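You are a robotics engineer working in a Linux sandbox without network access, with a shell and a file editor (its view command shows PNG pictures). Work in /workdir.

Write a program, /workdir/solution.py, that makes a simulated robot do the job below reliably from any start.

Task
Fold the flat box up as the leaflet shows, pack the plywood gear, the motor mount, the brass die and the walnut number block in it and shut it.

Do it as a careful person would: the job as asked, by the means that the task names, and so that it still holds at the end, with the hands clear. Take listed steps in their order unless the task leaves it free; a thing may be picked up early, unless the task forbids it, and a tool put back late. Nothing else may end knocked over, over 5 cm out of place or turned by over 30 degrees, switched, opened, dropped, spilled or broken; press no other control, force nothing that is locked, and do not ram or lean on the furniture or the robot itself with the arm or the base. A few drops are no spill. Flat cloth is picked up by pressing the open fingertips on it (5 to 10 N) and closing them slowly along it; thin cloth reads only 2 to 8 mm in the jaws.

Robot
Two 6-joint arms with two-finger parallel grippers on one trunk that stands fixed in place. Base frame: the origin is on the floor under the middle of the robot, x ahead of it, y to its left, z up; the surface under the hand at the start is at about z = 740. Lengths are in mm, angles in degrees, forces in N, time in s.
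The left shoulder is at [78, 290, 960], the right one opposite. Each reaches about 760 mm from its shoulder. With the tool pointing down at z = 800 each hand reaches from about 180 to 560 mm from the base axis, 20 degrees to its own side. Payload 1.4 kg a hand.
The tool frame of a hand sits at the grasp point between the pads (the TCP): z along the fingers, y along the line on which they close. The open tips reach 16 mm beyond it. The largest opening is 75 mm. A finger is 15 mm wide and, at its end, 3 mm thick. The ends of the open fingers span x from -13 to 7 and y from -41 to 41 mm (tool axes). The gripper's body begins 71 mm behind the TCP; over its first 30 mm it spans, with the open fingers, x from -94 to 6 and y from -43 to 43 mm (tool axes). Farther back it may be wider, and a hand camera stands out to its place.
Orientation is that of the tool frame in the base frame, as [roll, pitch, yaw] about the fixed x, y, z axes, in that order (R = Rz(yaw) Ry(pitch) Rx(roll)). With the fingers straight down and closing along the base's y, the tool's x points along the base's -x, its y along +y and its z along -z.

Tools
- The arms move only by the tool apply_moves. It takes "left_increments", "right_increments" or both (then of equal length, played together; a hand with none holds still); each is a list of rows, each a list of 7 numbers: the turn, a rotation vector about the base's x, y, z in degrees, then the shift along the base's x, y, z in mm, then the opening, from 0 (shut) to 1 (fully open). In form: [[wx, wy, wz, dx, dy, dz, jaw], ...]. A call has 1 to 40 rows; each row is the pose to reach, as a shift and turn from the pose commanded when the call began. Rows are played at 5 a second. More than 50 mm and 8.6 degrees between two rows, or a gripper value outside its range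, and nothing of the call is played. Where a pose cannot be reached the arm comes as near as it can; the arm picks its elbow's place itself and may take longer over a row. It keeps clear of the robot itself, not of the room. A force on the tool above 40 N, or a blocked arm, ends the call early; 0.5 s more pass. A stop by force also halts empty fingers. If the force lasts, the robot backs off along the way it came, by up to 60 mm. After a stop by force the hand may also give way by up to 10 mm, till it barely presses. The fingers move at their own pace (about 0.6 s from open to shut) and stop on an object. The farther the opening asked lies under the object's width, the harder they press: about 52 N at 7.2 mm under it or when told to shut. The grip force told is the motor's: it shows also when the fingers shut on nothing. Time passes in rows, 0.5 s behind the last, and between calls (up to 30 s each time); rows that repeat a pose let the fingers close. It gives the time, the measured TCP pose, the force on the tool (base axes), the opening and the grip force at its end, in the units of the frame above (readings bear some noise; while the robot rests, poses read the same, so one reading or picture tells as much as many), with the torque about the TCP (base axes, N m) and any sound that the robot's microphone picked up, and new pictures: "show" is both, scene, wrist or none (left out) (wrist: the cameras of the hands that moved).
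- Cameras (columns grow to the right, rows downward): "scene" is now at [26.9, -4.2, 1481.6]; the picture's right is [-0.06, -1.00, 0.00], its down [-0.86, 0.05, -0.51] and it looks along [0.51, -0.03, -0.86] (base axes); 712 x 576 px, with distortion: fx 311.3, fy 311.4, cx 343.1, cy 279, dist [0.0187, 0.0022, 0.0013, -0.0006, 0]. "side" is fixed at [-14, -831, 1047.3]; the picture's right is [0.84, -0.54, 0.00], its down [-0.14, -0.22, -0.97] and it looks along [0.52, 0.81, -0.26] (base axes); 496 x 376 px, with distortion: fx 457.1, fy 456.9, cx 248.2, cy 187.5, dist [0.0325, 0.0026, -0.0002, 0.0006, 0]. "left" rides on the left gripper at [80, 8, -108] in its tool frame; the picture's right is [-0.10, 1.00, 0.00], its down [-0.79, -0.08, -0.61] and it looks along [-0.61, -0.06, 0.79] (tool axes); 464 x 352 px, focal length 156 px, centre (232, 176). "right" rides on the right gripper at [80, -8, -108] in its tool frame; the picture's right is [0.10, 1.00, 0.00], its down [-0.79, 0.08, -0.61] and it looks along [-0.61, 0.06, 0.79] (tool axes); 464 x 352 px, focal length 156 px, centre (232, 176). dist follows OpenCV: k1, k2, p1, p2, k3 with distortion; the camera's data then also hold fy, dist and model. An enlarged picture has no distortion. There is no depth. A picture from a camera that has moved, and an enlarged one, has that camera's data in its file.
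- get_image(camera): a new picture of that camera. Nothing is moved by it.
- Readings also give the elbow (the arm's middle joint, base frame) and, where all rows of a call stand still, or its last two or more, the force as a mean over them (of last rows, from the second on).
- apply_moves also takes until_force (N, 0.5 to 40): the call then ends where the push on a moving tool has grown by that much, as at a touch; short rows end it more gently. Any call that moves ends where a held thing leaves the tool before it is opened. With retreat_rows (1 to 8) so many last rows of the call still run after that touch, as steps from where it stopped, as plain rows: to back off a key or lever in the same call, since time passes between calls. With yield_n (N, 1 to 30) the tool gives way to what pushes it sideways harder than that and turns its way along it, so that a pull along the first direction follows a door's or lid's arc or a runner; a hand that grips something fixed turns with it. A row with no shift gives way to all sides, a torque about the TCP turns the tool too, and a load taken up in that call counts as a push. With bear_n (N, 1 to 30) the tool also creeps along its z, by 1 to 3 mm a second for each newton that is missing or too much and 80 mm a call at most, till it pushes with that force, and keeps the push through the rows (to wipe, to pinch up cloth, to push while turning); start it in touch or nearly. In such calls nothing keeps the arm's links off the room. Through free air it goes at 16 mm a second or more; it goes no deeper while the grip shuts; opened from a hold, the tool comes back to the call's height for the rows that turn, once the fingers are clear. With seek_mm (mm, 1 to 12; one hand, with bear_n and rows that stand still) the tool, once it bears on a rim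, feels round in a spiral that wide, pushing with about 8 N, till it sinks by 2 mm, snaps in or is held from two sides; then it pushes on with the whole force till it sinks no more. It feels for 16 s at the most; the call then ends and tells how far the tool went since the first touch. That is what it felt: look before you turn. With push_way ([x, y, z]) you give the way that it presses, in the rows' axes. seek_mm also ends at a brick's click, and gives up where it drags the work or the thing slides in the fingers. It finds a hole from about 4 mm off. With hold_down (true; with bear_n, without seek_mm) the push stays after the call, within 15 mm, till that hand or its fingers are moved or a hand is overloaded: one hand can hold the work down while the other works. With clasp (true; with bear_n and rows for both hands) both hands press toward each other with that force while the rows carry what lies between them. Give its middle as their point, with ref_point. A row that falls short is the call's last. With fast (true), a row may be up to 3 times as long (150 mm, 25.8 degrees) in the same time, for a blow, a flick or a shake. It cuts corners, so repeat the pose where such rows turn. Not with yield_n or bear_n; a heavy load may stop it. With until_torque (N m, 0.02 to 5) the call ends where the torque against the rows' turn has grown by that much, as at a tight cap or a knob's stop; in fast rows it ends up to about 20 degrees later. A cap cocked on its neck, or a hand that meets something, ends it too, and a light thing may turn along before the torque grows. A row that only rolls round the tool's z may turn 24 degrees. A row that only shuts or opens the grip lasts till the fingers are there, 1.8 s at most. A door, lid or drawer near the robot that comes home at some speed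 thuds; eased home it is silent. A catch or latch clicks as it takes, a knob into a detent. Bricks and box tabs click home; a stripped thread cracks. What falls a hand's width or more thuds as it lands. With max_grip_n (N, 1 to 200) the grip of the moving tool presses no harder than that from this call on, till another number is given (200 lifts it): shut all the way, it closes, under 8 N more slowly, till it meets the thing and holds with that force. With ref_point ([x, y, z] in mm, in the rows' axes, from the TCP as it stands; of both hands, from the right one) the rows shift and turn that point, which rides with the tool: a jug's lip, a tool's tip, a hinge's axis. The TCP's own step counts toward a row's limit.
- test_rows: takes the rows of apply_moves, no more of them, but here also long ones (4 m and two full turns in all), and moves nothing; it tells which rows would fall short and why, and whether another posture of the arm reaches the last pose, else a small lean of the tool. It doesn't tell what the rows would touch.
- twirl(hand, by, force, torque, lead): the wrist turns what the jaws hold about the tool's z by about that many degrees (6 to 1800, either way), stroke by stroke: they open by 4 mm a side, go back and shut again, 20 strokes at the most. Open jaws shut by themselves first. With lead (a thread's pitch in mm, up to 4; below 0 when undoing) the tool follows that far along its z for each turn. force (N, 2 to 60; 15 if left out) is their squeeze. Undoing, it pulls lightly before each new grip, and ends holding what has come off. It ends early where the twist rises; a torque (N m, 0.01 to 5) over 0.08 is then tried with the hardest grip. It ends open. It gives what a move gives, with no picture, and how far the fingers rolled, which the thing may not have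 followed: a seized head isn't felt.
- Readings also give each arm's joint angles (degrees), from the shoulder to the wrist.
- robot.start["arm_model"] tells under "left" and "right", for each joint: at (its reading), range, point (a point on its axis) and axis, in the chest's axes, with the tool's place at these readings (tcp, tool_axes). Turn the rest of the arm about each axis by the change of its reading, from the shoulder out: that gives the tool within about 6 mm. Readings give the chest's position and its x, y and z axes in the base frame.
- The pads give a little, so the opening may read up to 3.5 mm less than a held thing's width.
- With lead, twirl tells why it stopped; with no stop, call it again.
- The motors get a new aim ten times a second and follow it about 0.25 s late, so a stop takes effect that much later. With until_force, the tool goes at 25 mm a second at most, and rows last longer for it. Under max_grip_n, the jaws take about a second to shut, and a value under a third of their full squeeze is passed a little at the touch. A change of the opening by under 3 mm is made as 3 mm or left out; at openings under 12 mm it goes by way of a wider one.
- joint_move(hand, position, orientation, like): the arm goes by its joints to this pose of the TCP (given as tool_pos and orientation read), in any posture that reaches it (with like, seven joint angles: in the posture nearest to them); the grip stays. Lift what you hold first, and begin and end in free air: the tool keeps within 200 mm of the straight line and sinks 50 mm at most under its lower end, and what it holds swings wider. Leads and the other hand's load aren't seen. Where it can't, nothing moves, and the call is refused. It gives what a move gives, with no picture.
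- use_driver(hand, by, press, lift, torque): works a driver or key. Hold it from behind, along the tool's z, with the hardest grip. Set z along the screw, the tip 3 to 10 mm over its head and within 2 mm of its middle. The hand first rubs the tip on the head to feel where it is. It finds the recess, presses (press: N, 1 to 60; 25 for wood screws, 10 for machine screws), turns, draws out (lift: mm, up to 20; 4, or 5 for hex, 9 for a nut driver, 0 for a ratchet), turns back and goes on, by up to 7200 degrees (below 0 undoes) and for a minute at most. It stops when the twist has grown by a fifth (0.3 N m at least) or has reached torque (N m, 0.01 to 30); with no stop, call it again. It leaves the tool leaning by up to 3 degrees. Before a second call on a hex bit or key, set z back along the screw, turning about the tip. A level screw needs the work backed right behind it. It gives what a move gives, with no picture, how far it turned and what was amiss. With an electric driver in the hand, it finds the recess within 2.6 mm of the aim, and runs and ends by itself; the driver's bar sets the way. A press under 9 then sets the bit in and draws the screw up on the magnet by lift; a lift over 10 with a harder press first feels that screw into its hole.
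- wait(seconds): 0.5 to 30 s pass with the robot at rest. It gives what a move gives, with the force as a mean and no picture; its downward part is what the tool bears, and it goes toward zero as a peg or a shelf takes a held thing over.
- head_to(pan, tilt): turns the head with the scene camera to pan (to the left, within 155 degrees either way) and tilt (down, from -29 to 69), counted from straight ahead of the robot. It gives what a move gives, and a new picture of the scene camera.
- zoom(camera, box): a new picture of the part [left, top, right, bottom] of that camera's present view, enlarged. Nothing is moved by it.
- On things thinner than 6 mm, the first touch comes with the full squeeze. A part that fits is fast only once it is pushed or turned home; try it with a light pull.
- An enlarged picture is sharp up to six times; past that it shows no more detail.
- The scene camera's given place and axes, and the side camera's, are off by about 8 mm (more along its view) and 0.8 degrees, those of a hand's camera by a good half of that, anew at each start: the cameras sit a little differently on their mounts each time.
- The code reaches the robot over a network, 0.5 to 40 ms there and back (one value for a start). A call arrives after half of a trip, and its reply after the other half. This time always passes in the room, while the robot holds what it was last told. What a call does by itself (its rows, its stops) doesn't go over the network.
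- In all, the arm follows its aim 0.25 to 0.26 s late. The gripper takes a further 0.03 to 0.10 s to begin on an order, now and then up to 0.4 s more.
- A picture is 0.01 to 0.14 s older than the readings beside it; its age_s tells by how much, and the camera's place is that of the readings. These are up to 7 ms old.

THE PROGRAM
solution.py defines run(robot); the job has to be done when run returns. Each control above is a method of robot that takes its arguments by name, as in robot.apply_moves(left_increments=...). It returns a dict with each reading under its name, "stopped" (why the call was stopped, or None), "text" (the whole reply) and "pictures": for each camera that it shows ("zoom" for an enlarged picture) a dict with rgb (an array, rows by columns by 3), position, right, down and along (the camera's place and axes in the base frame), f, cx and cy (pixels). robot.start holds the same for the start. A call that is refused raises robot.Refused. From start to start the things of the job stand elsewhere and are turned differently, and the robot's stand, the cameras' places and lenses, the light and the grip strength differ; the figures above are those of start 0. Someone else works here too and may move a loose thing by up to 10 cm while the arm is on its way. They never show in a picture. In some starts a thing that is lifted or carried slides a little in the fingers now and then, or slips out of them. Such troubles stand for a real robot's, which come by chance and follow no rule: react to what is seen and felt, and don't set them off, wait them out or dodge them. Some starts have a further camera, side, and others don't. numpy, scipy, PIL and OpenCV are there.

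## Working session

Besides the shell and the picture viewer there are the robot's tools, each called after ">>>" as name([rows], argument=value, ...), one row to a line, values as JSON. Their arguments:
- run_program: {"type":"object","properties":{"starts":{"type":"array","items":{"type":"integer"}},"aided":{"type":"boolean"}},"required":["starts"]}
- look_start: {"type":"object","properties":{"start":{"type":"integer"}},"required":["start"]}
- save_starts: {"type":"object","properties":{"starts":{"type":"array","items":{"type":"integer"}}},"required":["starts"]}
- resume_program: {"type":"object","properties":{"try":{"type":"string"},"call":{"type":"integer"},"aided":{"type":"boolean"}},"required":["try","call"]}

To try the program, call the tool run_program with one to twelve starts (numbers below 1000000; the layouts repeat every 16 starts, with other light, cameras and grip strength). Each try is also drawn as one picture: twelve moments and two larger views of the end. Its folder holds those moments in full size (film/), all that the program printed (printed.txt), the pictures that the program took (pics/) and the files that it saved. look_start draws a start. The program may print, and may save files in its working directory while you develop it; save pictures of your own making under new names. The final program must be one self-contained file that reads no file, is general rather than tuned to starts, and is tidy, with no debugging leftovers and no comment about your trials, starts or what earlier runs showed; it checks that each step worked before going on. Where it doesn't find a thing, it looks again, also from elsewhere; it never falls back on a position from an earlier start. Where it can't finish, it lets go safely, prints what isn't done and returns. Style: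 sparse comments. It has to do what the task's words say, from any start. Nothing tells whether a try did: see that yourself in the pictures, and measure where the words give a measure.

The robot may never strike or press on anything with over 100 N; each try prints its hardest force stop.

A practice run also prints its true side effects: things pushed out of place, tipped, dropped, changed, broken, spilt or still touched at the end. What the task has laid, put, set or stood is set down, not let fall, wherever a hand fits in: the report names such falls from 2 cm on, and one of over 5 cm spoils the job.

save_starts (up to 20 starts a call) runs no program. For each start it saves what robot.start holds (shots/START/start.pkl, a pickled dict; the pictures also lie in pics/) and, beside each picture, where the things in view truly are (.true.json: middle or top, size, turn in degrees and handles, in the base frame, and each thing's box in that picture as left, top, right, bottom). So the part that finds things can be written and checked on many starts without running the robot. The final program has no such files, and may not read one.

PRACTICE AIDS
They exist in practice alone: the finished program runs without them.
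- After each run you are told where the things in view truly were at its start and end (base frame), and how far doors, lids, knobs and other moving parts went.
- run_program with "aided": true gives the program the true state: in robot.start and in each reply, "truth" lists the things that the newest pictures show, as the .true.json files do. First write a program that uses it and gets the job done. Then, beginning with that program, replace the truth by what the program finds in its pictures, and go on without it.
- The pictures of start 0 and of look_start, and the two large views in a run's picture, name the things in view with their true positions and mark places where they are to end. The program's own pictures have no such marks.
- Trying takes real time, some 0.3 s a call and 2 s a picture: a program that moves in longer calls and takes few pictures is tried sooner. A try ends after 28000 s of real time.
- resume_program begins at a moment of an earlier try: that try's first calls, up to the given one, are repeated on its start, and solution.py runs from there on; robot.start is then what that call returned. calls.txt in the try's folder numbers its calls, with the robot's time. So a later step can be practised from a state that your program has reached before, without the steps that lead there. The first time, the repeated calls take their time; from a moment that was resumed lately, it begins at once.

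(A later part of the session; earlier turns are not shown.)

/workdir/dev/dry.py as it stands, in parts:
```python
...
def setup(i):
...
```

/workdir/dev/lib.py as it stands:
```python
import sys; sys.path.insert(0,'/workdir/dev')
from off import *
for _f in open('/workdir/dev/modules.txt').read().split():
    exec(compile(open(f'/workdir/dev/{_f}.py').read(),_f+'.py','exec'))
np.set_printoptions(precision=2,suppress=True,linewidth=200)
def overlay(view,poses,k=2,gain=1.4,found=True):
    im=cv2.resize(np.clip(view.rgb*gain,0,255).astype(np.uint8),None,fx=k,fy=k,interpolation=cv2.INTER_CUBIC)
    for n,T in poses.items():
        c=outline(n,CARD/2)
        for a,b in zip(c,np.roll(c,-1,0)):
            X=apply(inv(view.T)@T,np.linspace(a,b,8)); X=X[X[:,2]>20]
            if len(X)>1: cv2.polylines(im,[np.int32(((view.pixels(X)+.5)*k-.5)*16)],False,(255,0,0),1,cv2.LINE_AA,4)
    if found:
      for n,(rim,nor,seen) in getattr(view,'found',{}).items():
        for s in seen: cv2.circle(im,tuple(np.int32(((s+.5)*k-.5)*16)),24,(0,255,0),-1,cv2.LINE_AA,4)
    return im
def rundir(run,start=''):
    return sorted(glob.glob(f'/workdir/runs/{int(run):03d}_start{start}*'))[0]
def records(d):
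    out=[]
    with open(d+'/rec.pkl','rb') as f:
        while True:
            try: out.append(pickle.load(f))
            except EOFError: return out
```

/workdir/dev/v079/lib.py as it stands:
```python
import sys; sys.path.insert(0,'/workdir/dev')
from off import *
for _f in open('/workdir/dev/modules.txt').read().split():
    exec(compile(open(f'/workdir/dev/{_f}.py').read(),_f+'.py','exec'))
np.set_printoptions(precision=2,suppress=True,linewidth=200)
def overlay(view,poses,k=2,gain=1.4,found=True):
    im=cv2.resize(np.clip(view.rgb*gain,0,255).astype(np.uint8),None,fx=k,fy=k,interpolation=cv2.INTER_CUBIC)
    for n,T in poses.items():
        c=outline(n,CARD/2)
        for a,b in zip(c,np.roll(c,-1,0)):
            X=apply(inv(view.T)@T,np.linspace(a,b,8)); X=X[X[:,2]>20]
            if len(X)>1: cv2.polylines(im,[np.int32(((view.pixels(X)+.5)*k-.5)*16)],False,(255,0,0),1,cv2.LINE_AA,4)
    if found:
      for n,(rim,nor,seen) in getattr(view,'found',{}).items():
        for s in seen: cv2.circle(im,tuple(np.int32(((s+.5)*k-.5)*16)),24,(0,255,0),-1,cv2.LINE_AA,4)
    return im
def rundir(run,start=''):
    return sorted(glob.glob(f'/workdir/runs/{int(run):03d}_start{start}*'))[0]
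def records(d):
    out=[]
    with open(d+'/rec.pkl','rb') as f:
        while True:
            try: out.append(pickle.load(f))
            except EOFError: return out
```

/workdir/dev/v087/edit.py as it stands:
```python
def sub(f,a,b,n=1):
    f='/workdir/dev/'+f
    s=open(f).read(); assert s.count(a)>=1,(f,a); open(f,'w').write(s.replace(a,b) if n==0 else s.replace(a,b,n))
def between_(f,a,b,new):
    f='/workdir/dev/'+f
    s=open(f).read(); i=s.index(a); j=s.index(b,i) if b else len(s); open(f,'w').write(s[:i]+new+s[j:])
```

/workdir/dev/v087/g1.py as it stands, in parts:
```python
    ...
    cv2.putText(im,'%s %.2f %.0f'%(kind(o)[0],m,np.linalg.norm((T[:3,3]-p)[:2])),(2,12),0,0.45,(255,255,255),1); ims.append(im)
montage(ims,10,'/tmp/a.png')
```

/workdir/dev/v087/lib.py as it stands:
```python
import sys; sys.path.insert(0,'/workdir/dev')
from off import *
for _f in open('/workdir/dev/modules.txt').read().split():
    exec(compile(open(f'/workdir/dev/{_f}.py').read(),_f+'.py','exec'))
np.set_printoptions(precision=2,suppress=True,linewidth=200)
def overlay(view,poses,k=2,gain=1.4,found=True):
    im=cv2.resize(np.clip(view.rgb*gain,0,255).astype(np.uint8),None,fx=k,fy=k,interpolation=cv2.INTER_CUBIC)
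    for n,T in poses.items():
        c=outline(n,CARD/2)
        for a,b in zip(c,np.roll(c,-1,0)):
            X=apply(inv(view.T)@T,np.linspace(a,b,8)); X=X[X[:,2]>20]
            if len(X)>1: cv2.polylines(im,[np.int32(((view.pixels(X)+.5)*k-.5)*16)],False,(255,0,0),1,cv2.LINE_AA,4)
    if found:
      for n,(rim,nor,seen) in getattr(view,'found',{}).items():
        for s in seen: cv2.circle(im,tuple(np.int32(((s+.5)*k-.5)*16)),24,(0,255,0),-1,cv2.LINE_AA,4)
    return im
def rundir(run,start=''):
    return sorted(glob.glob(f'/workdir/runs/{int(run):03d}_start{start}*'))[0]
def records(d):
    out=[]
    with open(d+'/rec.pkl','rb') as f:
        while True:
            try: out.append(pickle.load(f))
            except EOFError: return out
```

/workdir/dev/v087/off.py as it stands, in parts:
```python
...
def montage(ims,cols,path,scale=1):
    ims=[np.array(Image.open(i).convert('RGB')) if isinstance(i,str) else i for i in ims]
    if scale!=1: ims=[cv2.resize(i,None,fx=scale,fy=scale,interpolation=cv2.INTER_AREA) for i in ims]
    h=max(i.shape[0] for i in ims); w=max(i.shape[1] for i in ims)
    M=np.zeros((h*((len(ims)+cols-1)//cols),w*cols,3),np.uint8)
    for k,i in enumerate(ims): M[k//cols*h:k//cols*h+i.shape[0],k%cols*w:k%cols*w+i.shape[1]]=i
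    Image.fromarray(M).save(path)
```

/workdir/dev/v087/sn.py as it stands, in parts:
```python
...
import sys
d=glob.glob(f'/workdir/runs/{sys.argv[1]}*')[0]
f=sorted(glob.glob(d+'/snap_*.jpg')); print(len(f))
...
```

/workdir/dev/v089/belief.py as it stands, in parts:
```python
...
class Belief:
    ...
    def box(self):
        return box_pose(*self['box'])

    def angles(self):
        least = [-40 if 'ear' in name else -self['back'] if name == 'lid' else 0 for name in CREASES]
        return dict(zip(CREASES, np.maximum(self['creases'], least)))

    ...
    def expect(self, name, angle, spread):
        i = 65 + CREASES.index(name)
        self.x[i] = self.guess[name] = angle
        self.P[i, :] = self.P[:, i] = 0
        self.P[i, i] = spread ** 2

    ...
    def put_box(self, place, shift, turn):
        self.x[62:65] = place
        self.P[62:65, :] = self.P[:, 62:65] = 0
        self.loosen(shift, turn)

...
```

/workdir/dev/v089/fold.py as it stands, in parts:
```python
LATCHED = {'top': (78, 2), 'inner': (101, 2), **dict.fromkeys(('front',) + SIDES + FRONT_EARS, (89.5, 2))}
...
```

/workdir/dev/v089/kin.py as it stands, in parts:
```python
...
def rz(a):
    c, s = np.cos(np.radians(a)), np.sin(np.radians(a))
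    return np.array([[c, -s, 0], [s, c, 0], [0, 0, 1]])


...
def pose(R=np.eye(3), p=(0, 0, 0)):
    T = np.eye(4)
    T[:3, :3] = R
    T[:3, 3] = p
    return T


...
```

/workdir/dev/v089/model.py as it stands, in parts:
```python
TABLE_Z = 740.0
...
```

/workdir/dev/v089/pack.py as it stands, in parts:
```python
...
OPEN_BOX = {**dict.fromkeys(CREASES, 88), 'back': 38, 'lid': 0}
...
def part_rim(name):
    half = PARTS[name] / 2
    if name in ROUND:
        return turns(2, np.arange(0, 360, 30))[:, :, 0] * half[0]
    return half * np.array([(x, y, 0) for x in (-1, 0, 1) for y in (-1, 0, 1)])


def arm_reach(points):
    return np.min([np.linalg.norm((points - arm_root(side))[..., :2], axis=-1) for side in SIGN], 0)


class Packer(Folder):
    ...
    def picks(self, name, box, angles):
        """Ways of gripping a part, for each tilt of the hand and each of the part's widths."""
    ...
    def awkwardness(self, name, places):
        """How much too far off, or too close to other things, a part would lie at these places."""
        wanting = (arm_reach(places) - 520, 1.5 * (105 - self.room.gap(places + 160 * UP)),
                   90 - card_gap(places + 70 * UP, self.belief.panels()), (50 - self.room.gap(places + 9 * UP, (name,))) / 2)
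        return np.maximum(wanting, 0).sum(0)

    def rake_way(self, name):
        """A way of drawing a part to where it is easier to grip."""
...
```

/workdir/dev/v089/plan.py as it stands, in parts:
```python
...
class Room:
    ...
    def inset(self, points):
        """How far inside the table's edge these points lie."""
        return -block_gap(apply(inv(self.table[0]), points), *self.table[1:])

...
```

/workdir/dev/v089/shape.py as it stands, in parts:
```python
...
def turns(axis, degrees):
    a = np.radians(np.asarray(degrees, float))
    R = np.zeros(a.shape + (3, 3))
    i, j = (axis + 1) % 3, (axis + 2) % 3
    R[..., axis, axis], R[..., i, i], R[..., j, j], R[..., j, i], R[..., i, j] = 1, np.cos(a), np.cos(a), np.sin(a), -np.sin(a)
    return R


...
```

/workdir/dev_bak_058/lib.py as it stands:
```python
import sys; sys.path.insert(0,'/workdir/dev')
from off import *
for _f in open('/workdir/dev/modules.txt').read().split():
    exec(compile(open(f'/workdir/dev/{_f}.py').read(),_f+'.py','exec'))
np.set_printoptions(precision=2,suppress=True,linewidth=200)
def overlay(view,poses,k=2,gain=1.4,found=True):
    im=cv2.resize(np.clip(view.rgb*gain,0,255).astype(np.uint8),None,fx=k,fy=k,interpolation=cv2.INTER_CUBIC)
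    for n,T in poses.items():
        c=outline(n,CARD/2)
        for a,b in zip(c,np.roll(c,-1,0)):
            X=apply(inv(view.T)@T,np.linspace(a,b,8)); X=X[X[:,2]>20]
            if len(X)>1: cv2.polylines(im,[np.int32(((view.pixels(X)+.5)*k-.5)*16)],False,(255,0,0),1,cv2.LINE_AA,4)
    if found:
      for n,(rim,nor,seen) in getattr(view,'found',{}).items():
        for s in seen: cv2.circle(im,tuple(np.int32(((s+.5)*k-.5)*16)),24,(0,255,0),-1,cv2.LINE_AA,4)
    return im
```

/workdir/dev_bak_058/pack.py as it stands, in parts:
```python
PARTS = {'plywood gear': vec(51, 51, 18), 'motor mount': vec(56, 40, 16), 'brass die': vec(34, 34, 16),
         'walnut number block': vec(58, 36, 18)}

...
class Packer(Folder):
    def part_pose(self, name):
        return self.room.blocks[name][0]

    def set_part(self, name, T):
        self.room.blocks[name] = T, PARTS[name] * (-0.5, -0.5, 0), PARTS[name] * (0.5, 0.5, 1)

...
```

View /workdir/runs/090_start143/film.png

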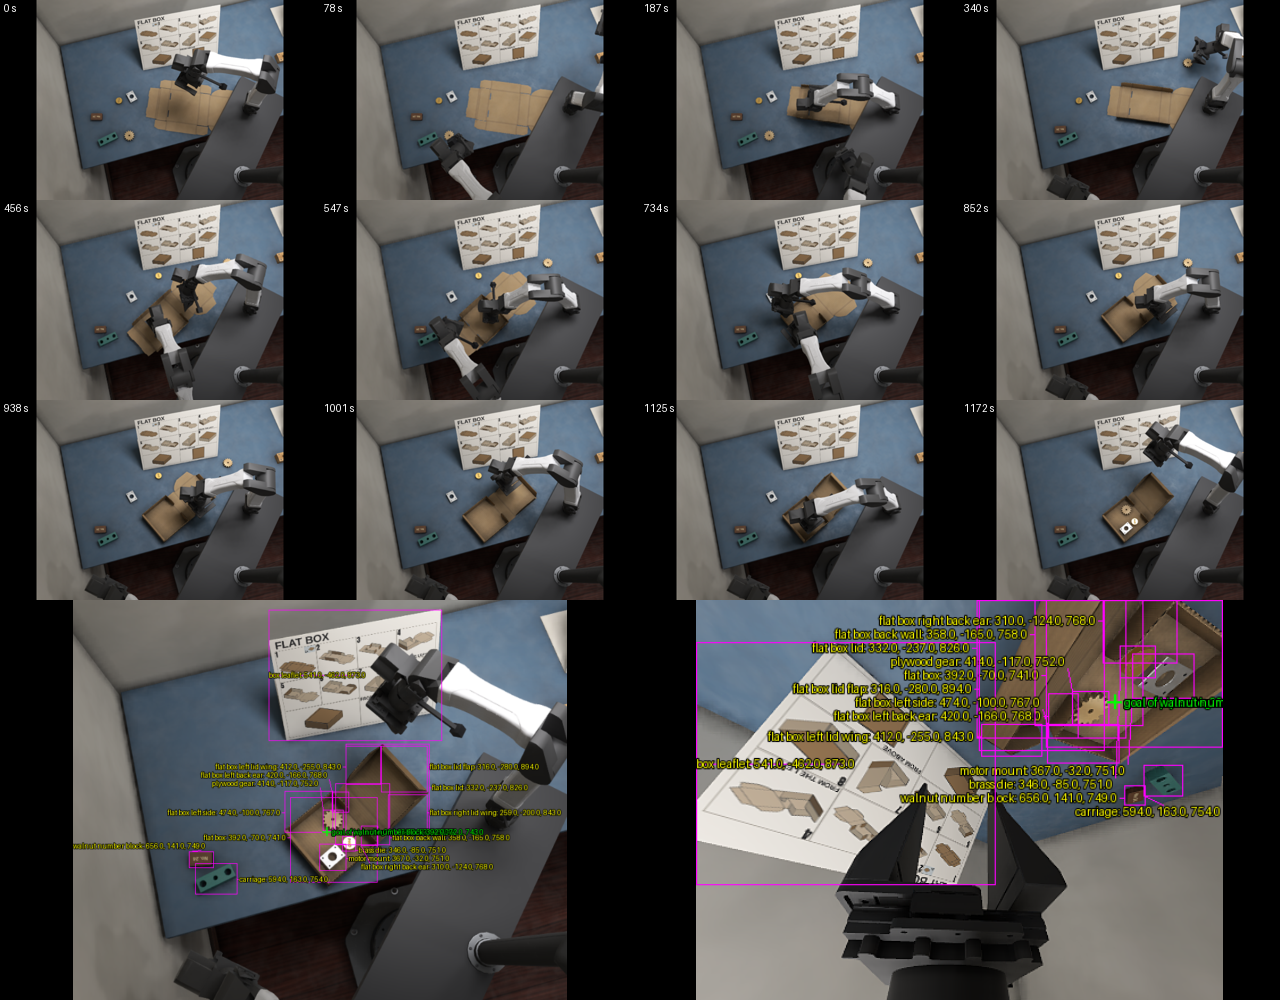

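View /workdir/runs/090_start128/film.png

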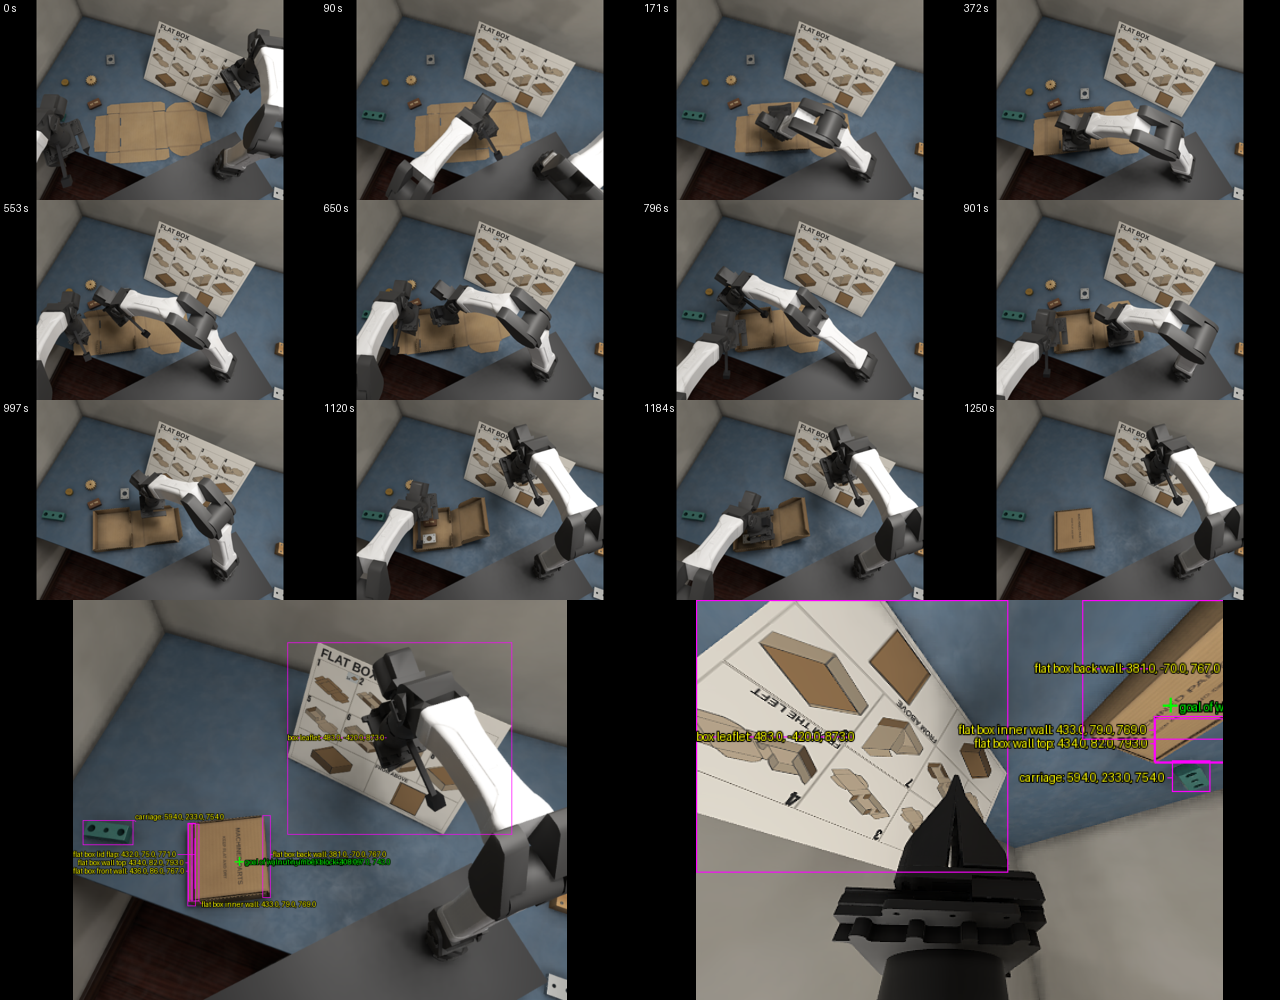

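```bash
cd /workdir; cp solution.py dev/final_v4.py; mkdir -p dev/v090; cd dev; cp $(sed 's/\([a-z]*\)/\1.py/g' modules.txt) v090/; cd ..; tail -5 runs/090_start143/calls.txt; ls runs/090_start143/pics | grep png | tail -50 | tr '\n' ' '; echo; ls runs/090_start128/pics | grep png | tail -60 | tr '\n' ' '
```

```text
584 1166.8 s apply_moves
585 1166.8 s get_image
586 1167.1 s get_image
587 1168.7 s apply_moves
588 1171.9 s apply_moves
495_zoom.png 496_scene.png 498_right.png 502_right.png 503_zoom.png 505_right.png 507_right.png 508_scene.png 510_right.png 514_right.png 515_zoom.png 516_scene.png 518_right.png 523_right.png 524_zoom.png 527_right.png 528_scene.png 530_right.png 534_right.png 535_zoom.png 536_scene.png 538_right.png 542_right.png 543_zoom.png 544_scene.png 547_left.png 550_right.png 557_right.png 558_zoom.png 559_scene.png 561_left.png 564_right.png 569_right.png 570_zoom.png 571_scene.png 573_right.png 579_right.png 583_right.png 584_scene.png 586_right.png 591_right.png 595_right.png 596_scene.png 598_right.png 606_right.png 607_scene.png 609_right.png 614_right.png 618_right.png 619_scene.png 
465_scene.png 467_right.png 471_right.png 472_zoom.png 473_scene.png 475_right.png 479_right.png 480_zoom.png 481_scene.png 483_right.png 487_right.png 488_zoom.png 491_left.png 492_scene.png 495_right.png 499_right.png 500_zoom.png 501_scene.png 503_right.png 507_right.png 508_zoom.png 509_scene.png 511_right.png 515_right.png 516_zoom.png 517_scene.png 519_left.png 522_right.png 529_right.png 530_zoom.png 531_scene.png 533_left.png 536_right.png 541_right.png 542_zoom.png 543_scene.png 545_right.png 551_right.png 555_right.png 556_scene.png 559_left.png 564_left.png 568_left.png 569_scene.png 571_left.png 576_left.png 580_left.png 581_scene.png 583_left.png 591_left.png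 592_scene.png 594_left.png 599_left.png 603_left.png 604_scene.png 605_scene.png 607_left.png 610_right.png 633_right.png 634_zoom.png 
```

```bash
cd /workdir/dev; export OMP_NUM_THREADS=1; cat > t10.py <<'E'
from lib import *
import sys
d=glob.glob(f'/workdir/runs/{sys.argv[1]}')[0]; ims=[]
for n in sys.argv[2:]:
    p=glob.glob(f'{d}/pics/{int(n):03d}_*.png')[0]
    im=np.array(Image.open(p).convert('RGB')); w=520
    im=cv2.resize(im,(w,int(w*0.78)),interpolation=cv2.INTER_AREA if im.shape[1]>w else cv2.INTER_CUBIC)
    im=np.clip(im*(125/im.mean()),0,255).astype(np.uint8); cv2.putText(im,p.split('/')[-1][:-4],(4,18),0,0.6,(255,255,0),2); ims.append(im)
montage(ims,3,'/tmp/a.png')
E
python3 t10.py 090_start128 571 576 580 581 583 591 594 599 603; sed -n 535,585p ../runs/090_start128/calls.txt | tr '\n' ';'
```

```text
535 1116.5 s apply_moves;536 1118.1 s apply_moves;537 1120.0 s apply_moves;538 1120.0 s get_image;539 1120.3 s get_image;540 1122.8 s apply_moves;541 1122.8 s get_image;542 1125.7 s apply_moves;543 1127.4 s apply_moves;544 1129.2 s apply_moves;545 1134.6 s apply_moves;546 1134.6 s get_image;547 1139.5 s apply_moves;548 1141.0 s apply_moves;549 1143.0 s apply_moves;550 1143.0 s get_image;551 1143.1 s get_image;552 1146.9 s apply_moves;553 1146.9 s get_image;554 1149.5 s apply_moves;555 1151.3 s apply_moves;556 1153.0 s apply_moves;557 1157.2 s apply_moves;558 1160.0 s apply_moves;559 1161.5 s apply_moves;560 1163.4 s apply_moves;561 1163.4 s get_image;562 1163.5 s get_image;563 1167.0 s apply_moves;564 1167.0 s get_image;565 1169.6 s apply_moves;566 1171.4 s apply_moves;567 1173.1 s apply_moves;568 1175.3 s apply_moves;569 1175.3 s get_image;570 1180.2 s apply_moves;571 1181.8 s apply_moves;572 1183.7 s apply_moves;573 1183.7 s get_image;574 1183.8 s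 get_image;575 1184.0 s get_image;576 1191.0 s apply_moves;577 1191.0 s get_image;578 1194.9 s apply_moves;579 1197.6 s apply_moves;580 1197.6 s get_image;581 1206.0 s apply_moves;582 1206.9 s apply_moves;583 1207.7 s apply_moves;584 1208.4 s apply_moves;585 1209.2 s apply_moves;
```

View /tmp/a.png

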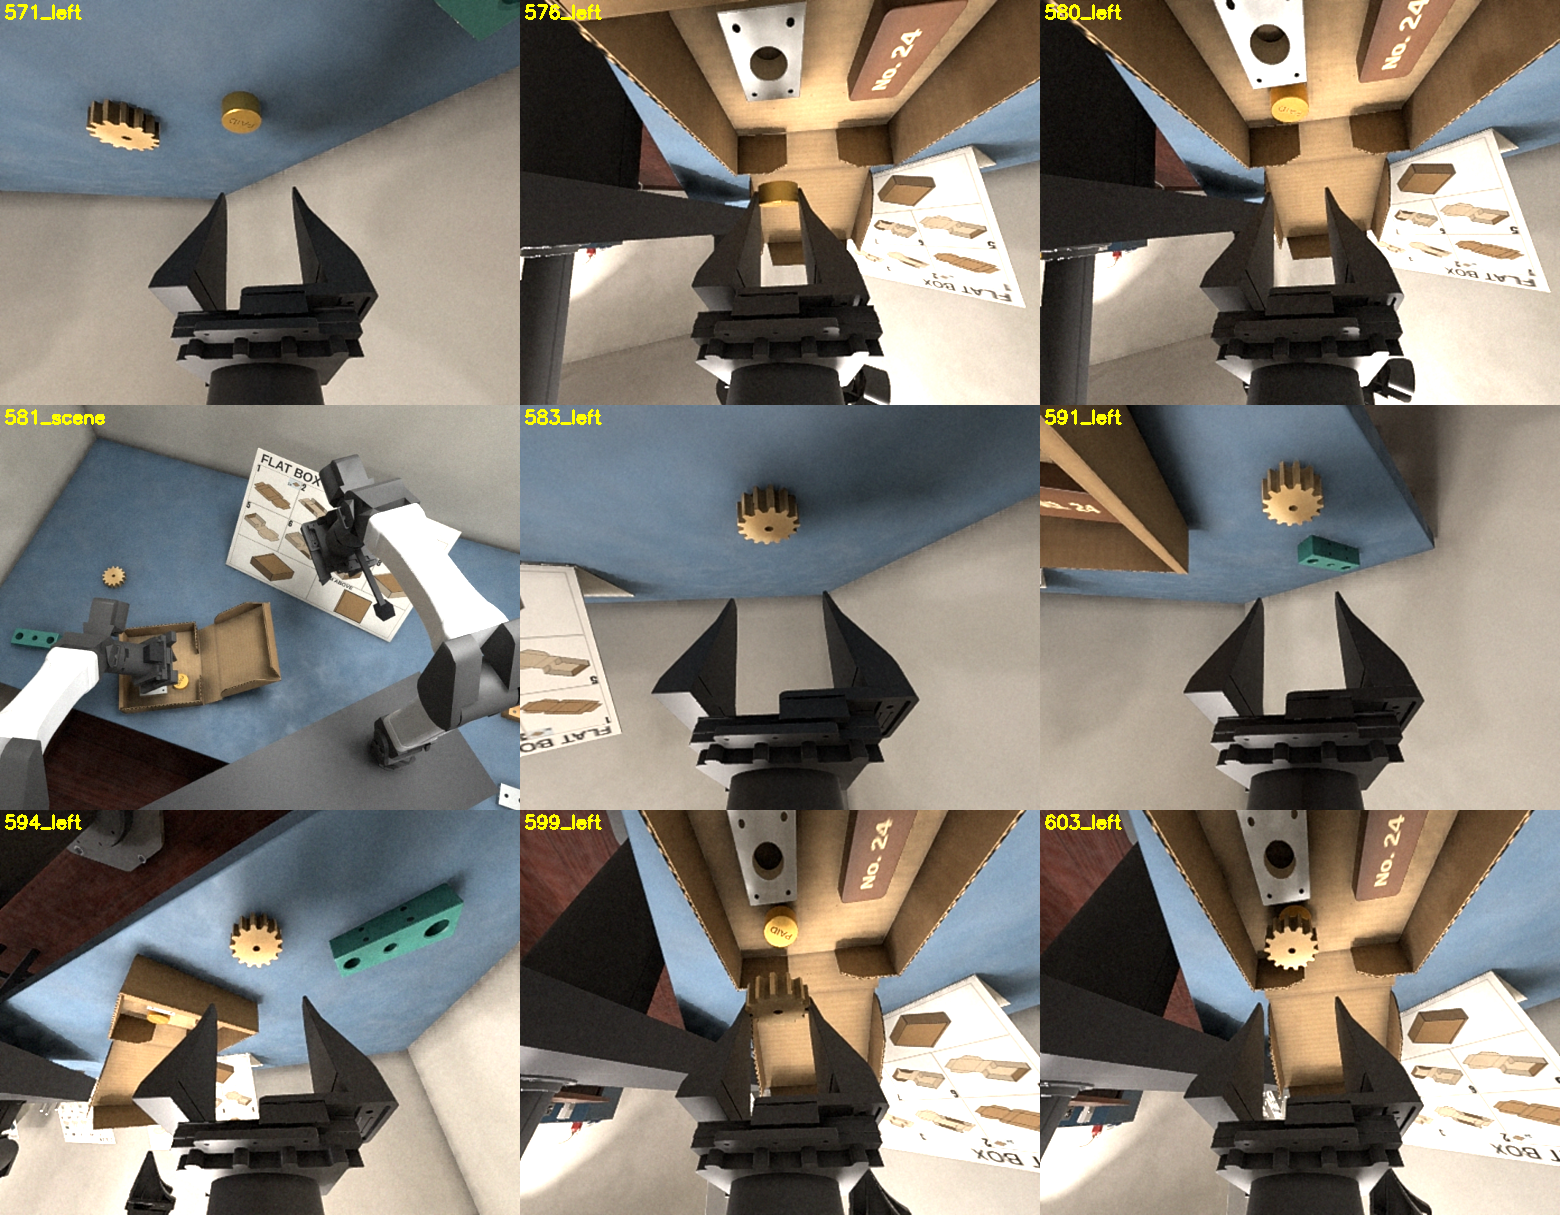

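```bash
cd /workdir/dev; sed -n 1,14p pack.py; sed -n 76,92p pack.py; sed -n 66,170p plan.py; grep -n "part_rim" *.py | grep -v "^final\|^ed" | cut -c1-170
```

```text
# Room for the parts in the box's frame, clear of the ears, the wings and the flap.
CELLS = [(u, v, CARD / 2) for u in (-38, 22) for v in (-36, 36)]
OPEN_BOX = {**dict.fromkeys(CREASES, 88), 'back': 38, 'lid': 0}
PACKING_LOW, PACKING_HIGH = vec(-75, -77, -99), vec(60, 77, 99)


def grasp_poses(places, yaws, pitch):
    """Tool poses [place, yaw] for gripping a part whose underside lies at these places."""
    tip = np.asarray(places, float)[:, None] + (10 + 3 * abs(np.sin(np.radians(pitch)))) * UP
    return tip_poses(turns(2, yaws) @ ry(pitch) @ DOWN, tip) @ pose(p=(0, 0, 7))


                continue
            rims = part_rim(name) @ np.swapaxes(box[:3, :3] @ turns(2, yaws + 90 * (width > PARTS[name][1])), 1, 2)
            gap = self.room.gap(places[:, None, None] + rims + 5 * UP, (name,)).min(-1)
            T = lifted(grasp_poses(apply(inv(box), places), yaws, pitch)[gap > 3], 0.5 * UP)
            costs = (cost[:, None] + np.maximum(12 - gap, 0) / 2)[gap > 3]
            openings = np.minimum(width + vec(10, 10, 10, 10 if goal is None else 28), 75)
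            stroke = Stroke(np.stack([hover(T, 90), hover(T, 30), T, T], 1), openings, shapes, 0, ('base',), costs + abs(pitch) / 7)
            for put in self.room.ways(stroke, box, sorted({pick.side for pick in picks}), touched=(name,)):
                pick = next(pick for pick in picks if pick.side == put.side)
                if pick.score + put.score > best[0]:
                    best = pick.score + put.score, (pick, put)
        return best[1]

    def close_in(self, name, way):
        """Brings the hand over a part and gives how the part is seen to lie from there, compared with what was thought.
        A part that has been found again where it was last missed is only hidden."""
        self.make_room(way)

    def inset(self, points):
        """How far inside the table's edge these points lie."""
        return -block_gap(apply(inv(self.table[0]), points), *self.table[1:])

    def slack(self, balls, touched=()):
        slack = np.minimum(body_gap(balls) - 14, table_slack(balls))
        for name, (T, low, high) in self.blocks.items():
            gap = block_gap(seen_from(T, balls), low, high) - RADII
            near = 99 if name in touched else 2 * (gap - 3)
            slack = np.minimum(slack, np.where(IS_FINGER, near, gap - self.margin).min(-1))
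        return slack

    def gap(self, points, but=()):
        """How far these points are from the trunk and from what stands round the box."""
        gaps = [block_gap(apply(inv(T), points), low, high) for name, (T, low, high) in self.blocks.items() if name not in but]
        return np.min(gaps + [block_gap(points, *TRUNK)], 0)

    def ways(self, stroke, box, sides=tuple(SIGN), tried=30, touched=()):
        """A stroke's possible ways with the box at this pose, the best first; with doubt, less surely so."""
        found = []
        for side in sides:
            q = many_ik(side, box @ stroke.T)
            room = 2 * (joint_room(q).min(1) - 5)
            room[np.abs(np.diff(q, axis=1)).max((1, 2), initial=0) > 100] = -1
            slack = np.minimum(room, stroke.slack)
            bonus = 0.1 * np.minimum(room, 40) - stroke.cost - np.maximum(80 - q[..., 2].min(1), 0) / 8
            bonus += self.chance.uniform(-1.5, 1.5, len(q)) * self.doubt
            order = np.argsort(-np.minimum(slack, 12) - bonus)
            order = order[slack[order] > 0]
            if len(order) > tried:
                order = order[np.r_[np.arange(tried // 3), np.linspace(tried // 3, len(order) - 1, tried - tried // 3).astype(int)]]
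            balls = arm_balls(side, q[order], stroke.opening)
            slack = np.minimum(slack[order], self.slack(balls, touched).min(1))
            order, balls, slack = order[slack > 0], balls[slack > 0], slack[slack > 0]
            slack = np.minimum(slack, box_slack(seen_from(box, balls[..., ~HAND, :]), stroke.shapes, (), ~HAND).min(1))
            if stroke.press.any():
                driven = q[order] + deflection(side, q[order], -np.outer(stroke.press, UP))
                slack = np.minimum(slack, body_gap(arm_balls(side, driven, stroke.opening)).min(1) - 12)
                slack = np.minimum(slack, 2 * (joint_room(driven).min(1) - 3))
                slack = np.minimum(slack, self.inset(balls[:, stroke.press > 0][:, :, IS_TIP]).max(2).min(1) - 4)
            found += [Way(stroke, side, i, min(s, 12) + bonus[i], q[i], b) for i, s, b in zip(order, slack, balls) if s > 0]
        return sorted(found, key=lambda way: -way.score)

    def pair(self, ways, hold, box):
        """The best of these ways together with a way of holding by the other hand, and their score."""
        holds, best = self.ways(hold, box, sorted({OTHER[way.side] for way in ways}), 60), None
        for way in ways:
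            others = [h for h in holds if h.side != way.side]
            if not others or best and way.score + others[0].score < best[0]:
                continue
            raised, pressed = np.array([h.balls[[0, -1], None] for h in others]).swapaxes(0, 1)
            gaps = np.minimum(arms_gap(pressed, way.balls[::2]).min(1) - 24, arms_gap(raised, way.balls[[-3, -1]]).min(1) - 18)
            for other, gap in zip(others, gaps):
                score = way.score + other.score + min(gap - 25, 0) / 2
                if gap > 0 and (not best or score > best[0]):
                    best = score, way, other
        return best

    def route(self, side, start, goal, opening, other, boxes, loaded, berth):
        """Joint angles to pass through on a free way from start to goal, or None."""
        def slack(q):
            balls = arm_balls(side, q, opening)
            spare = [self.slack(balls) - 9, box_slack(balls, boxes, keen=0.7) - 9, arms_gap(balls, other) - 18 - berth,
                     body_gap(balls) - 18 - berth, 2 * (balls[..., IS_TIP, 2].min(-1) - TABLE_Z - 25), 4 * (joint_room(q) - 3)]
            if loaded:
                load = balls[..., IS_TIP, :].mean(-2) + 10 * UP
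                spare += [self.gap(load) - 42, card_gap(load, boxes) - 42]
            return np.stack(spare, -1)

        ends = np.minimum(slack(np.array([start, goal])) - 3, 0)

        def free(a, b):
            q = np.linspace(a, b, int(np.abs(b - a).max() / 2) + 2)
            floors = [least + 2 * np.maximum(np.abs(q - end).max(1, keepdims=True) - 9, 0) for end, least in zip((start, goal), ends)]
            return (slack(q) >= np.minimum(np.minimum(*floors), 0)).all()

        if free(start, goal):
            return [goal]
        rng = np.random.default_rng(0)
        raised = [many_ik(side, lifted(fk(side, q), (0, 0, z))) for q in (start, goal) for z in (40, 90, 150)]
        around = [end + rng.normal(0, 1, (25, 6)) * (12, 12, 15, 20, 15, 20) for end in (start, goal, (start + goal) / 2)]
        stops = np.concatenate([raised, PARKS, *around])
        stops = stops[slack(stops).min(1) > 4]
        length = lambda a, b: np.abs((a - b) * (1.3, 1.3, 1, 0.7, 0.6, 0.4)).max()
        stops = sorted(stops, key=lambda q: length(start, q) + length(q, goal))[:40]
        firsts, lasts = [], []
        for q in stops:
            first, last = free(start, q), free(q, goal)
            if first and last:
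                return [q, goal]
            firsts += [q] * int(first)
            lasts += [q] * int(last)
        for a, b in sorted(((a, b) for a in firsts for b in lasts), key=lambda ab: length(start, ab[0]) + length(*ab) + length(ab[1], goal))[:80]:
            if free(a, b):
                return [a, b, goal]


def leanings(most, count, seed=0):
    """Orientations with the fingers within so many degrees of straight down, and their tilts."""
    rng = np.random.default_rng(seed)
    tilt, toward, yaw = most * rng.random(count) ** 0.7, rng.uniform(0, 360, count), rng.uniform(0, 360, count)
    return turns(2, toward) @ turns(1, tilt) @ turns(2, yaw - toward) @ DOWN, tilt


pack.py:39:def part_rim(name):
pack.py:55:            apply(inv(self.belief.box()) @ self.part_pose(name), part_rim(name)), PACKING_LOW, PACKING_HIGH).max() < 0
pack.py:77:            rims = part_rim(name) @ np.swapaxes(box[:3, :3] @ turns(2, yaws + 90 * (width > PARTS[name][1])), 1, 2)
pack.py:144:        rims = apply(T, part_rim(name)) + 9 * UP + pulls[:, None] * vec(0, 0.5, 1)[:, None, None, None]
pack.py:295:        in_way = lambda name: self.room_left(apply(self.part_pose(name), part_rim(name)) + 3 * UP, goal, ways).min() < 12
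```

```bash
cd /workdir/dev; export OMP_NUM_THREADS=1; ls ../runs/090_start143/pics | grep png | sed -n 30,75p | tr '\n' ' '; sed -n 40,75p dry.py; cat stress.py
```

```text
064_right.png 069_right.png 070_zoom.png 071_scene.png 073_right.png 078_right.png 079_zoom.png 080_scene.png 082_right.png 088_right.png 089_zoom.png 090_scene.png 092_right.png 098_right.png 099_zoom.png 102_right.png 103_scene.png 105_right.png 111_right.png 112_zoom.png 113_scene.png 116_right.png 121_right.png 122_zoom.png 123_scene.png 127_left.png 137_left.png 138_scene.png 140_left.png 141_zoom.png 144_left.png 145_left.png 146_zoom.png 147_scene.png 149_left.png 151_left.png 152_scene.png 154_left.png 157_left.png 158_scene.png 161_right.png 170_right.png 171_scene.png 173_right.png 182_right.png 183_scene.png     def attempt(s,action,changes,way,*more):
        if action.__name__=='carry': s.notes.append('CARRY%s%.0f(%.0f,%.0f,%.0f)'%(way.side[0].upper(),way.score,*more[0][:2,3],np.degrees(np.arctan2(more[0][1,0],more[0][0,0]))))
        else: s.notes.append('%s%s%.0f'%(action.__name__[:2],way.side[0].upper(),s.lastplan[0]))
        if action.__name__=='bend' and np.degrees(np.arccos(-way.T[:,2,2].max()))<42 and s.belief[list(changes)[0]]<54: changes={list(changes)[0]:(72,5)}
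        if action.__name__=='prise':
            n=list(changes)[-1]; changes={'top':(20,5)} if n=='inner' else {n:(35,5)}
        super().attempt(action,changes,way,*more)
    def press_home(s,way): super().press_home(way); s.clicks=2
    def withdraw(s):
        e=sys.exc_info()[1]
        if e: print('   MISHAP',e,[f.name for f in traceback.extract_tb(e.__traceback__)][1:],flush=True)
        super().withdraw()
    def transfer(s,name,way,put,packing):
        s.robot.hold=put.opening[0]-11; a=s.part_pose(name)[:2,3]
        try: super().transfer(name,way,put,packing)
        finally: s.robot.hold=None
        if not packing: s.notes.append('%s%s%.0f>(%.0f,%.0f)'%(name.split()[-1],way.side[0].upper(),way.score,*s.part_pose(name)[:2,3]))
        else: s.notes.append('pk%s%.0f/%.0f'%(way.side[0].upper(),way.score,put.score))
    def rake(s,name,way):
        T=s.belief.box()@way.T; s.moved=lifted(s.part_pose(name),0.85*(T[5]-T[4])[:3,3]); super().rake(name,way); s.notes.append('rake%s%s%.0f'%(name.split()[-1],way.side[0].upper(),way.score))
    def spot_closely(s,*a): return True
    def seek(s):
        for n in PARTS:
            if n not in s.room.blocks: s.set_part(n,pose(p=s.last_seen[n]))
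    def best_places(s,*a):
        t=time.time(); r=super().best_places(*a); print('   places %.0fs'%(time.time()-t),[(round(a),len(p)) for a,b,p,c in r[:4]],flush=True); return r
def setup(i):
    w=Dry(Fake(i)); w.notes=[]; tr=truth(i); b=w.belief; b.x[:56]=0
    b.put_box((*tr['flat box']['centre'][:2],tr['flat box']['yaw']-90),0.1,0.1)
    b.observe(w.wide,PANELS,(20,10,6,4,3)); w.wanted=(); w.map_room([w.wide]); w.wanted=tuple(PARTS)
    for n in list(w.room.blocks):
        if n.startswith('thing') and w.room.blocks[n][0][1,3]>-350: del w.room.blocks[n]
    known={0:(640,270,40),6:(594,233,56),13:(640,230,50),14:(598,163,56),5:(559,198,56),2:(523,163,56),4:(523,92,56)}
    for n,t in tr.items():
        if n in PARTS: w.set_part(n,pose(rz(t['yaw']*(PARTS[n][0]!=PARTS[n][1])),(*t['centre'][:2],TABLE_Z)))
    c=tr.get('carriage')
"""Dry runs on random layouts."""
from dry import *
import dry, pickle
def random_setup(seed):
    rng=np.random.default_rng(seed); i=int(rng.integers(16))
    w=setup(i); T,lo,hi=w.room.table; F=T@pose(p=(lo[0],hi[1],0)); h=np.degrees(np.arctan2(T[1,0],T[0,0]))
    for n in list(w.room.blocks):
        if n in PARTS or n.startswith('thing '): del w.room.blocks[n]
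    while True:
        p=apply(F,(rng.uniform(108,240),rng.uniform(-600,-495),0)); w.belief.put_box((*p[:2],h+rng.uniform(58,114)),0.1,0.1)
        rim=rim_points(w.belief.panels(),PANELS)[0][0]
        if w.room.gap(rim+3*UP).min()>15 and w.room.inset(rim).min()>-5: break
    for n in PARTS:
        while True:
            p=apply(F,(rng.uniform(45,460),rng.uniform(-365,-55),0))
            if w.room.gap(p+5*UP)>50 and card_gap(p,w.belief.panels())>45 and arm_reach(p)<715: break
        w.set_part(n,pose(rz(rng.uniform(0,360)),p))
    return i,w
if __name__=='__main__':
    dry.VERB='v' in sys.argv
    for seed in [int(a) for a in sys.argv[1:] if a.isdigit()]:
        t0=time.time(); i,w=random_setup(seed); print('==',seed,'room',i,w.belief['box'].round(),[tuple(w.part_pose(n)[:2,3].round().astype(int).tolist()) for n in PARTS],flush=True)
        try:
            for side in ('left','right'): assert w.park(side,parks=PARKS[::-1])
            for stage in (w.fold_up,w.pack,w.close): w.persist(stage)
            w.leave()
        except Trouble as e:
            print('   TROUBLE',e); pickle.dump((w.belief.x,w.room.blocks,w.room.table,w.tries),open('/tmp/stress_%d.pkl'%seed,'wb'))
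        except Exception: print('   CRASH',traceback.format_exc()[-600:])
        print('  ',' '.join(w.notes)); print('   robot %.0f s, %d calls, cpu %.0f s'%(w.robot.t,w.robot.calls,time.time()-t0),flush=True)
```

```bash
cd /workdir/dev; export OMP_NUM_THREADS=1; python3 t10.py 090_start143 123 127 137 140 141 144 146 149 151; sed -n 75,100p dry.py
```

```text
    c=tr.get('carriage')
    if c: c=(*c['centre'][:2],c['yaw'])
    elif i in (6,14,5,2,4): c=known[i]
    else:
        th=[t for t in find_things(w.wide,w.room.table,[]) if max(t[2][:2])>40 and t[0][1,3]>0 and w.wide.sample(w.wide.hue,w.wide.project(apply(t[0],[(14,0,28),(0,14,28)]))).max()>0.12]
        c=(*th[0][0][:2,3],np.degrees(np.arctan2(th[0][0][1,0],th[0][0][0,0]))+90*(th[0][2][1]>th[0][2][0])) if th else known.get(i)
    if c: w.room.blocks['thing']=pose(rz(c[2]),(*c[:2],TABLE_Z)),vec(-55,-23,0),vec(55,23,28)
    return w
VERB=0
if __name__=='__main__':
    VERB='v' in sys.argv
    for i in [int(a) for a in sys.argv[1:] if a.isdigit()]:
        t0=time.time(); w=setup(i); print('==',i,w.belief['box'].round(),flush=True)
        try:
            for side in ('left','right'): assert w.park(side,parks=PARKS[::-1])
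            w.fold_up(); w.pack(); w.close(); w.leave()
        except Trouble as e: print('   TROUBLE',e)
        except Exception: print(traceback.format_exc()[-600:])
        print('  ',' '.join(w.notes)); print('   robot %.0f s, %d calls, cpu %.0f s'%(w.robot.t,w.robot.calls,time.time()-t0),flush=True)
```

View /tmp/a.png

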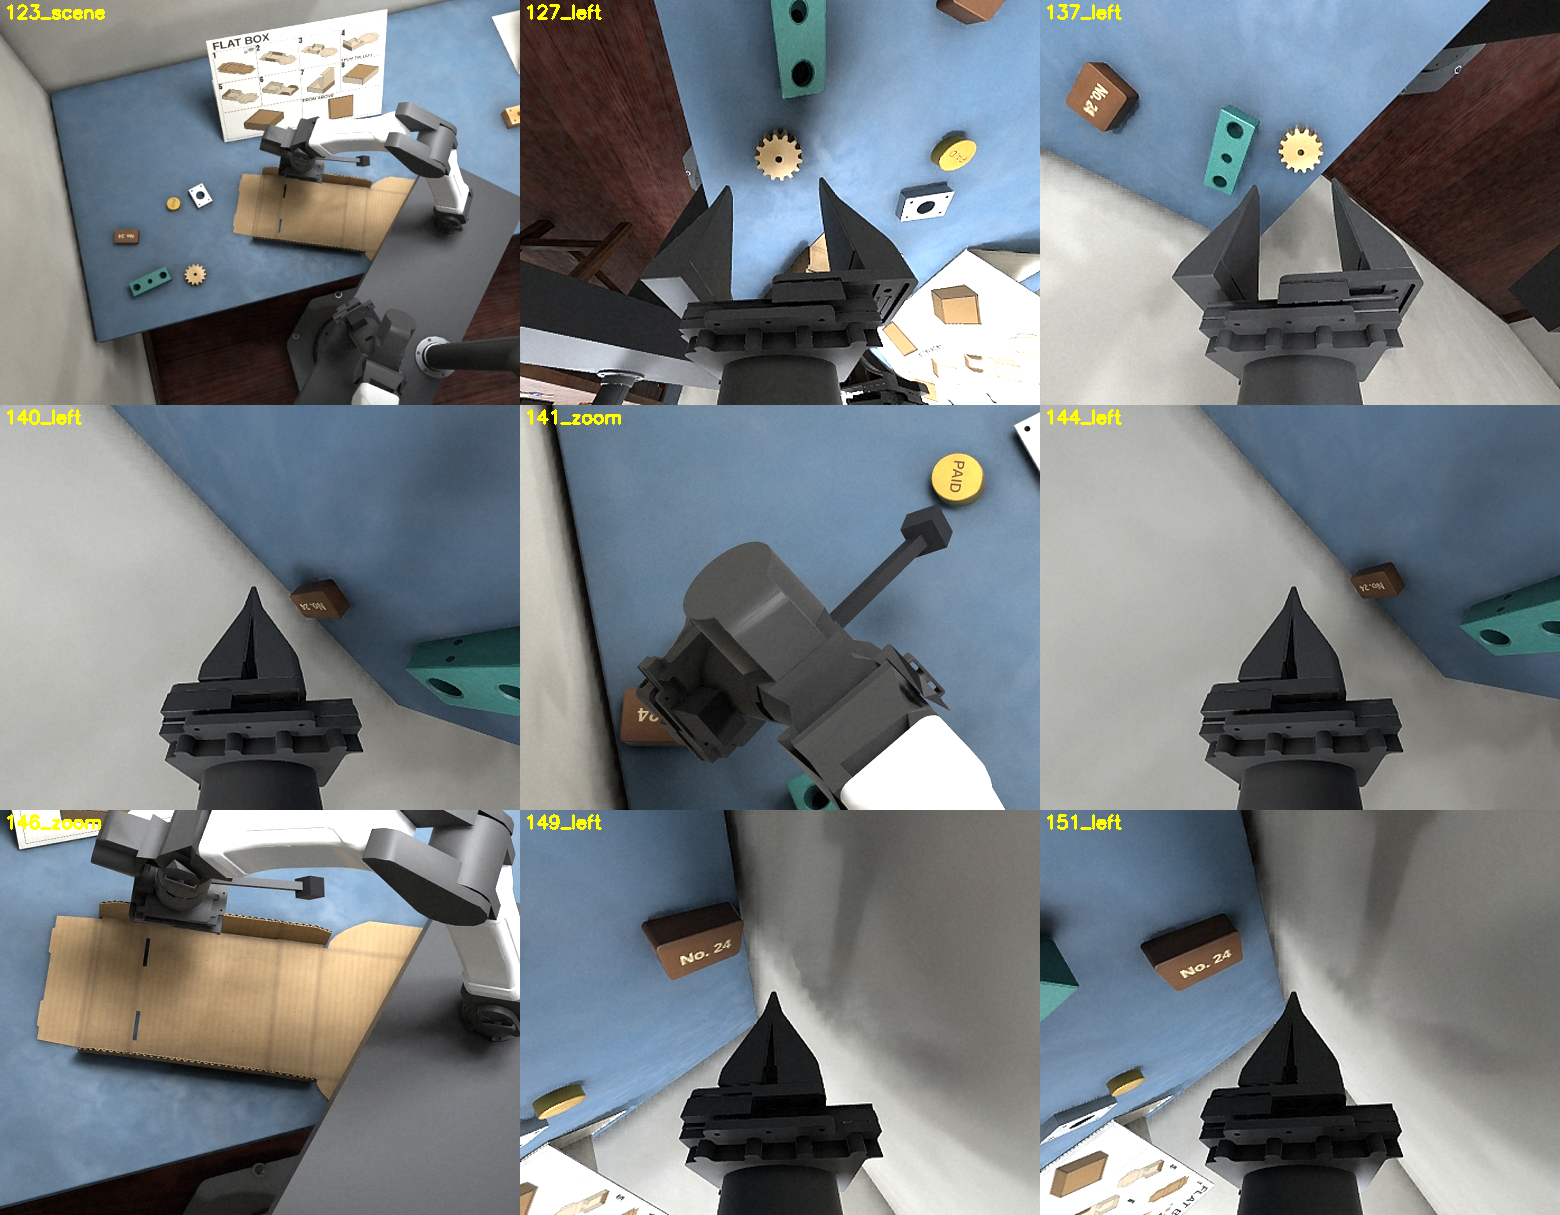

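```bash
cd /workdir/dev; export OMP_NUM_THREADS=1 OPENBLAS_NUM_THREADS=1; python3 - <<'E'
from edit import *
sub('pack.py',"""        return turns(2, np.arange(0, 360, 30))[:, :, 0] * half[0]""","""        return np.r_[turns(2, np.arange(0, 360, 30))[:, :, 0] * half[0], np.zeros((1, 3))]""")
sub('pack.py',"def part_rim(name):\n","def part_rim(name):\n    \"\"\"Points round a part's underside, and its middle.\"\"\"\n")
E
cat > h3.py <<'E'
from dry import *
import dry
w=setup(15); name='walnut number block'
print({k:(v[0][:2,3].round(),v[2].round()) for k,v in w.room.blocks.items()}); 
w.belief.put_box((392,-70,70),.1,.1)
for n,a in {**OPEN_BOX,**{k:v[0] for k,v in LATCHED.items()}}.items(): w.belief.expect(n,a,1)
for n,p in zip(PARTS,[(414,-117),(367,-32),(346,-85),(656,141)]): w.set_part(n,pose(rz(33),(*p,TABLE_Z)))
print('reach',arm_reach(w.part_pose(name)[:3,3]),'inset',w.room.inset(w.part_pose(name)[:3,3]),'awk',w.awkwardness(name,w.part_pose(name)[:3,3]))
for dx,dy in ((0,0),(5,5),(-5,-5),(8,-5),(-6,6)):
  w.set_part(name,pose(rz(33),(656+dx,141+dy,TABLE_Z)))
  for m in (10,0):
    w.room.margin=m
    print(dx,dy,m,[(p,int(wd),round(ps[0].score)) for p,wd,ps in w.picks(name,w.belief.box(),w.belief.angles()) if ps], 'rake',(lambda r:r and (r.score,(w.belief.box()@r.T[5]-w.belief.box()@r.T[4])[:2,3]))(w.rake_way(name)))
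E
python3 h3.py; python3 t10.py 090_start143 152 154 157 158 596 619
```

```text
{'wall 0': (array([ 630., -630.]), array([ 500., 2000., 2500.])), 'wall 1': (array([485., 485.]), array([ 500., 2000., 2500.])), 'wall 3': (array([-396., -396.]), array([ 500., 2000., 2500.])), 'leaflet': (array([ 477., -388.]), array([210., 335.,   0.])), 'thing 4000': (array([  24., -677.]), array([15., 25., 28.])), 'plywood gear': (array([511.,  93.]), array([26., 26., 18.])), 'motor mount': (array([609., -89.]), array([28., 20., 16.])), 'brass die': (array([656., -37.]), array([17., 17., 16.])), 'walnut number block': (array([710.,  95.]), array([29., 18., 18.])), 'thing': (array([595., 162.]), array([55., 23., 28.]))}
reach 616.8443888048265 inset 122.32947314527269 awk 101.93445260788923
0 0 10 [] rake None
0 0 0 [] rake None
5 5 10 [(-45, 58, -14)] rake None
5 5 0 [(-45, 58, -14)] rake None
-5 -5 10 [] rake None
-5 -5 0 [] rake None
8 -5 10 [(-45, 58, -12)] rake (np.float64(10.897316804501564), array([-22.98, -19.28]))
8 -5 0 [(-45, 58, -12)] rake (np.float64(13.919203151519202), array([-22.98, -19.28]))
-6 6 10 [] rake None
-6 6 0 [] rake None
```

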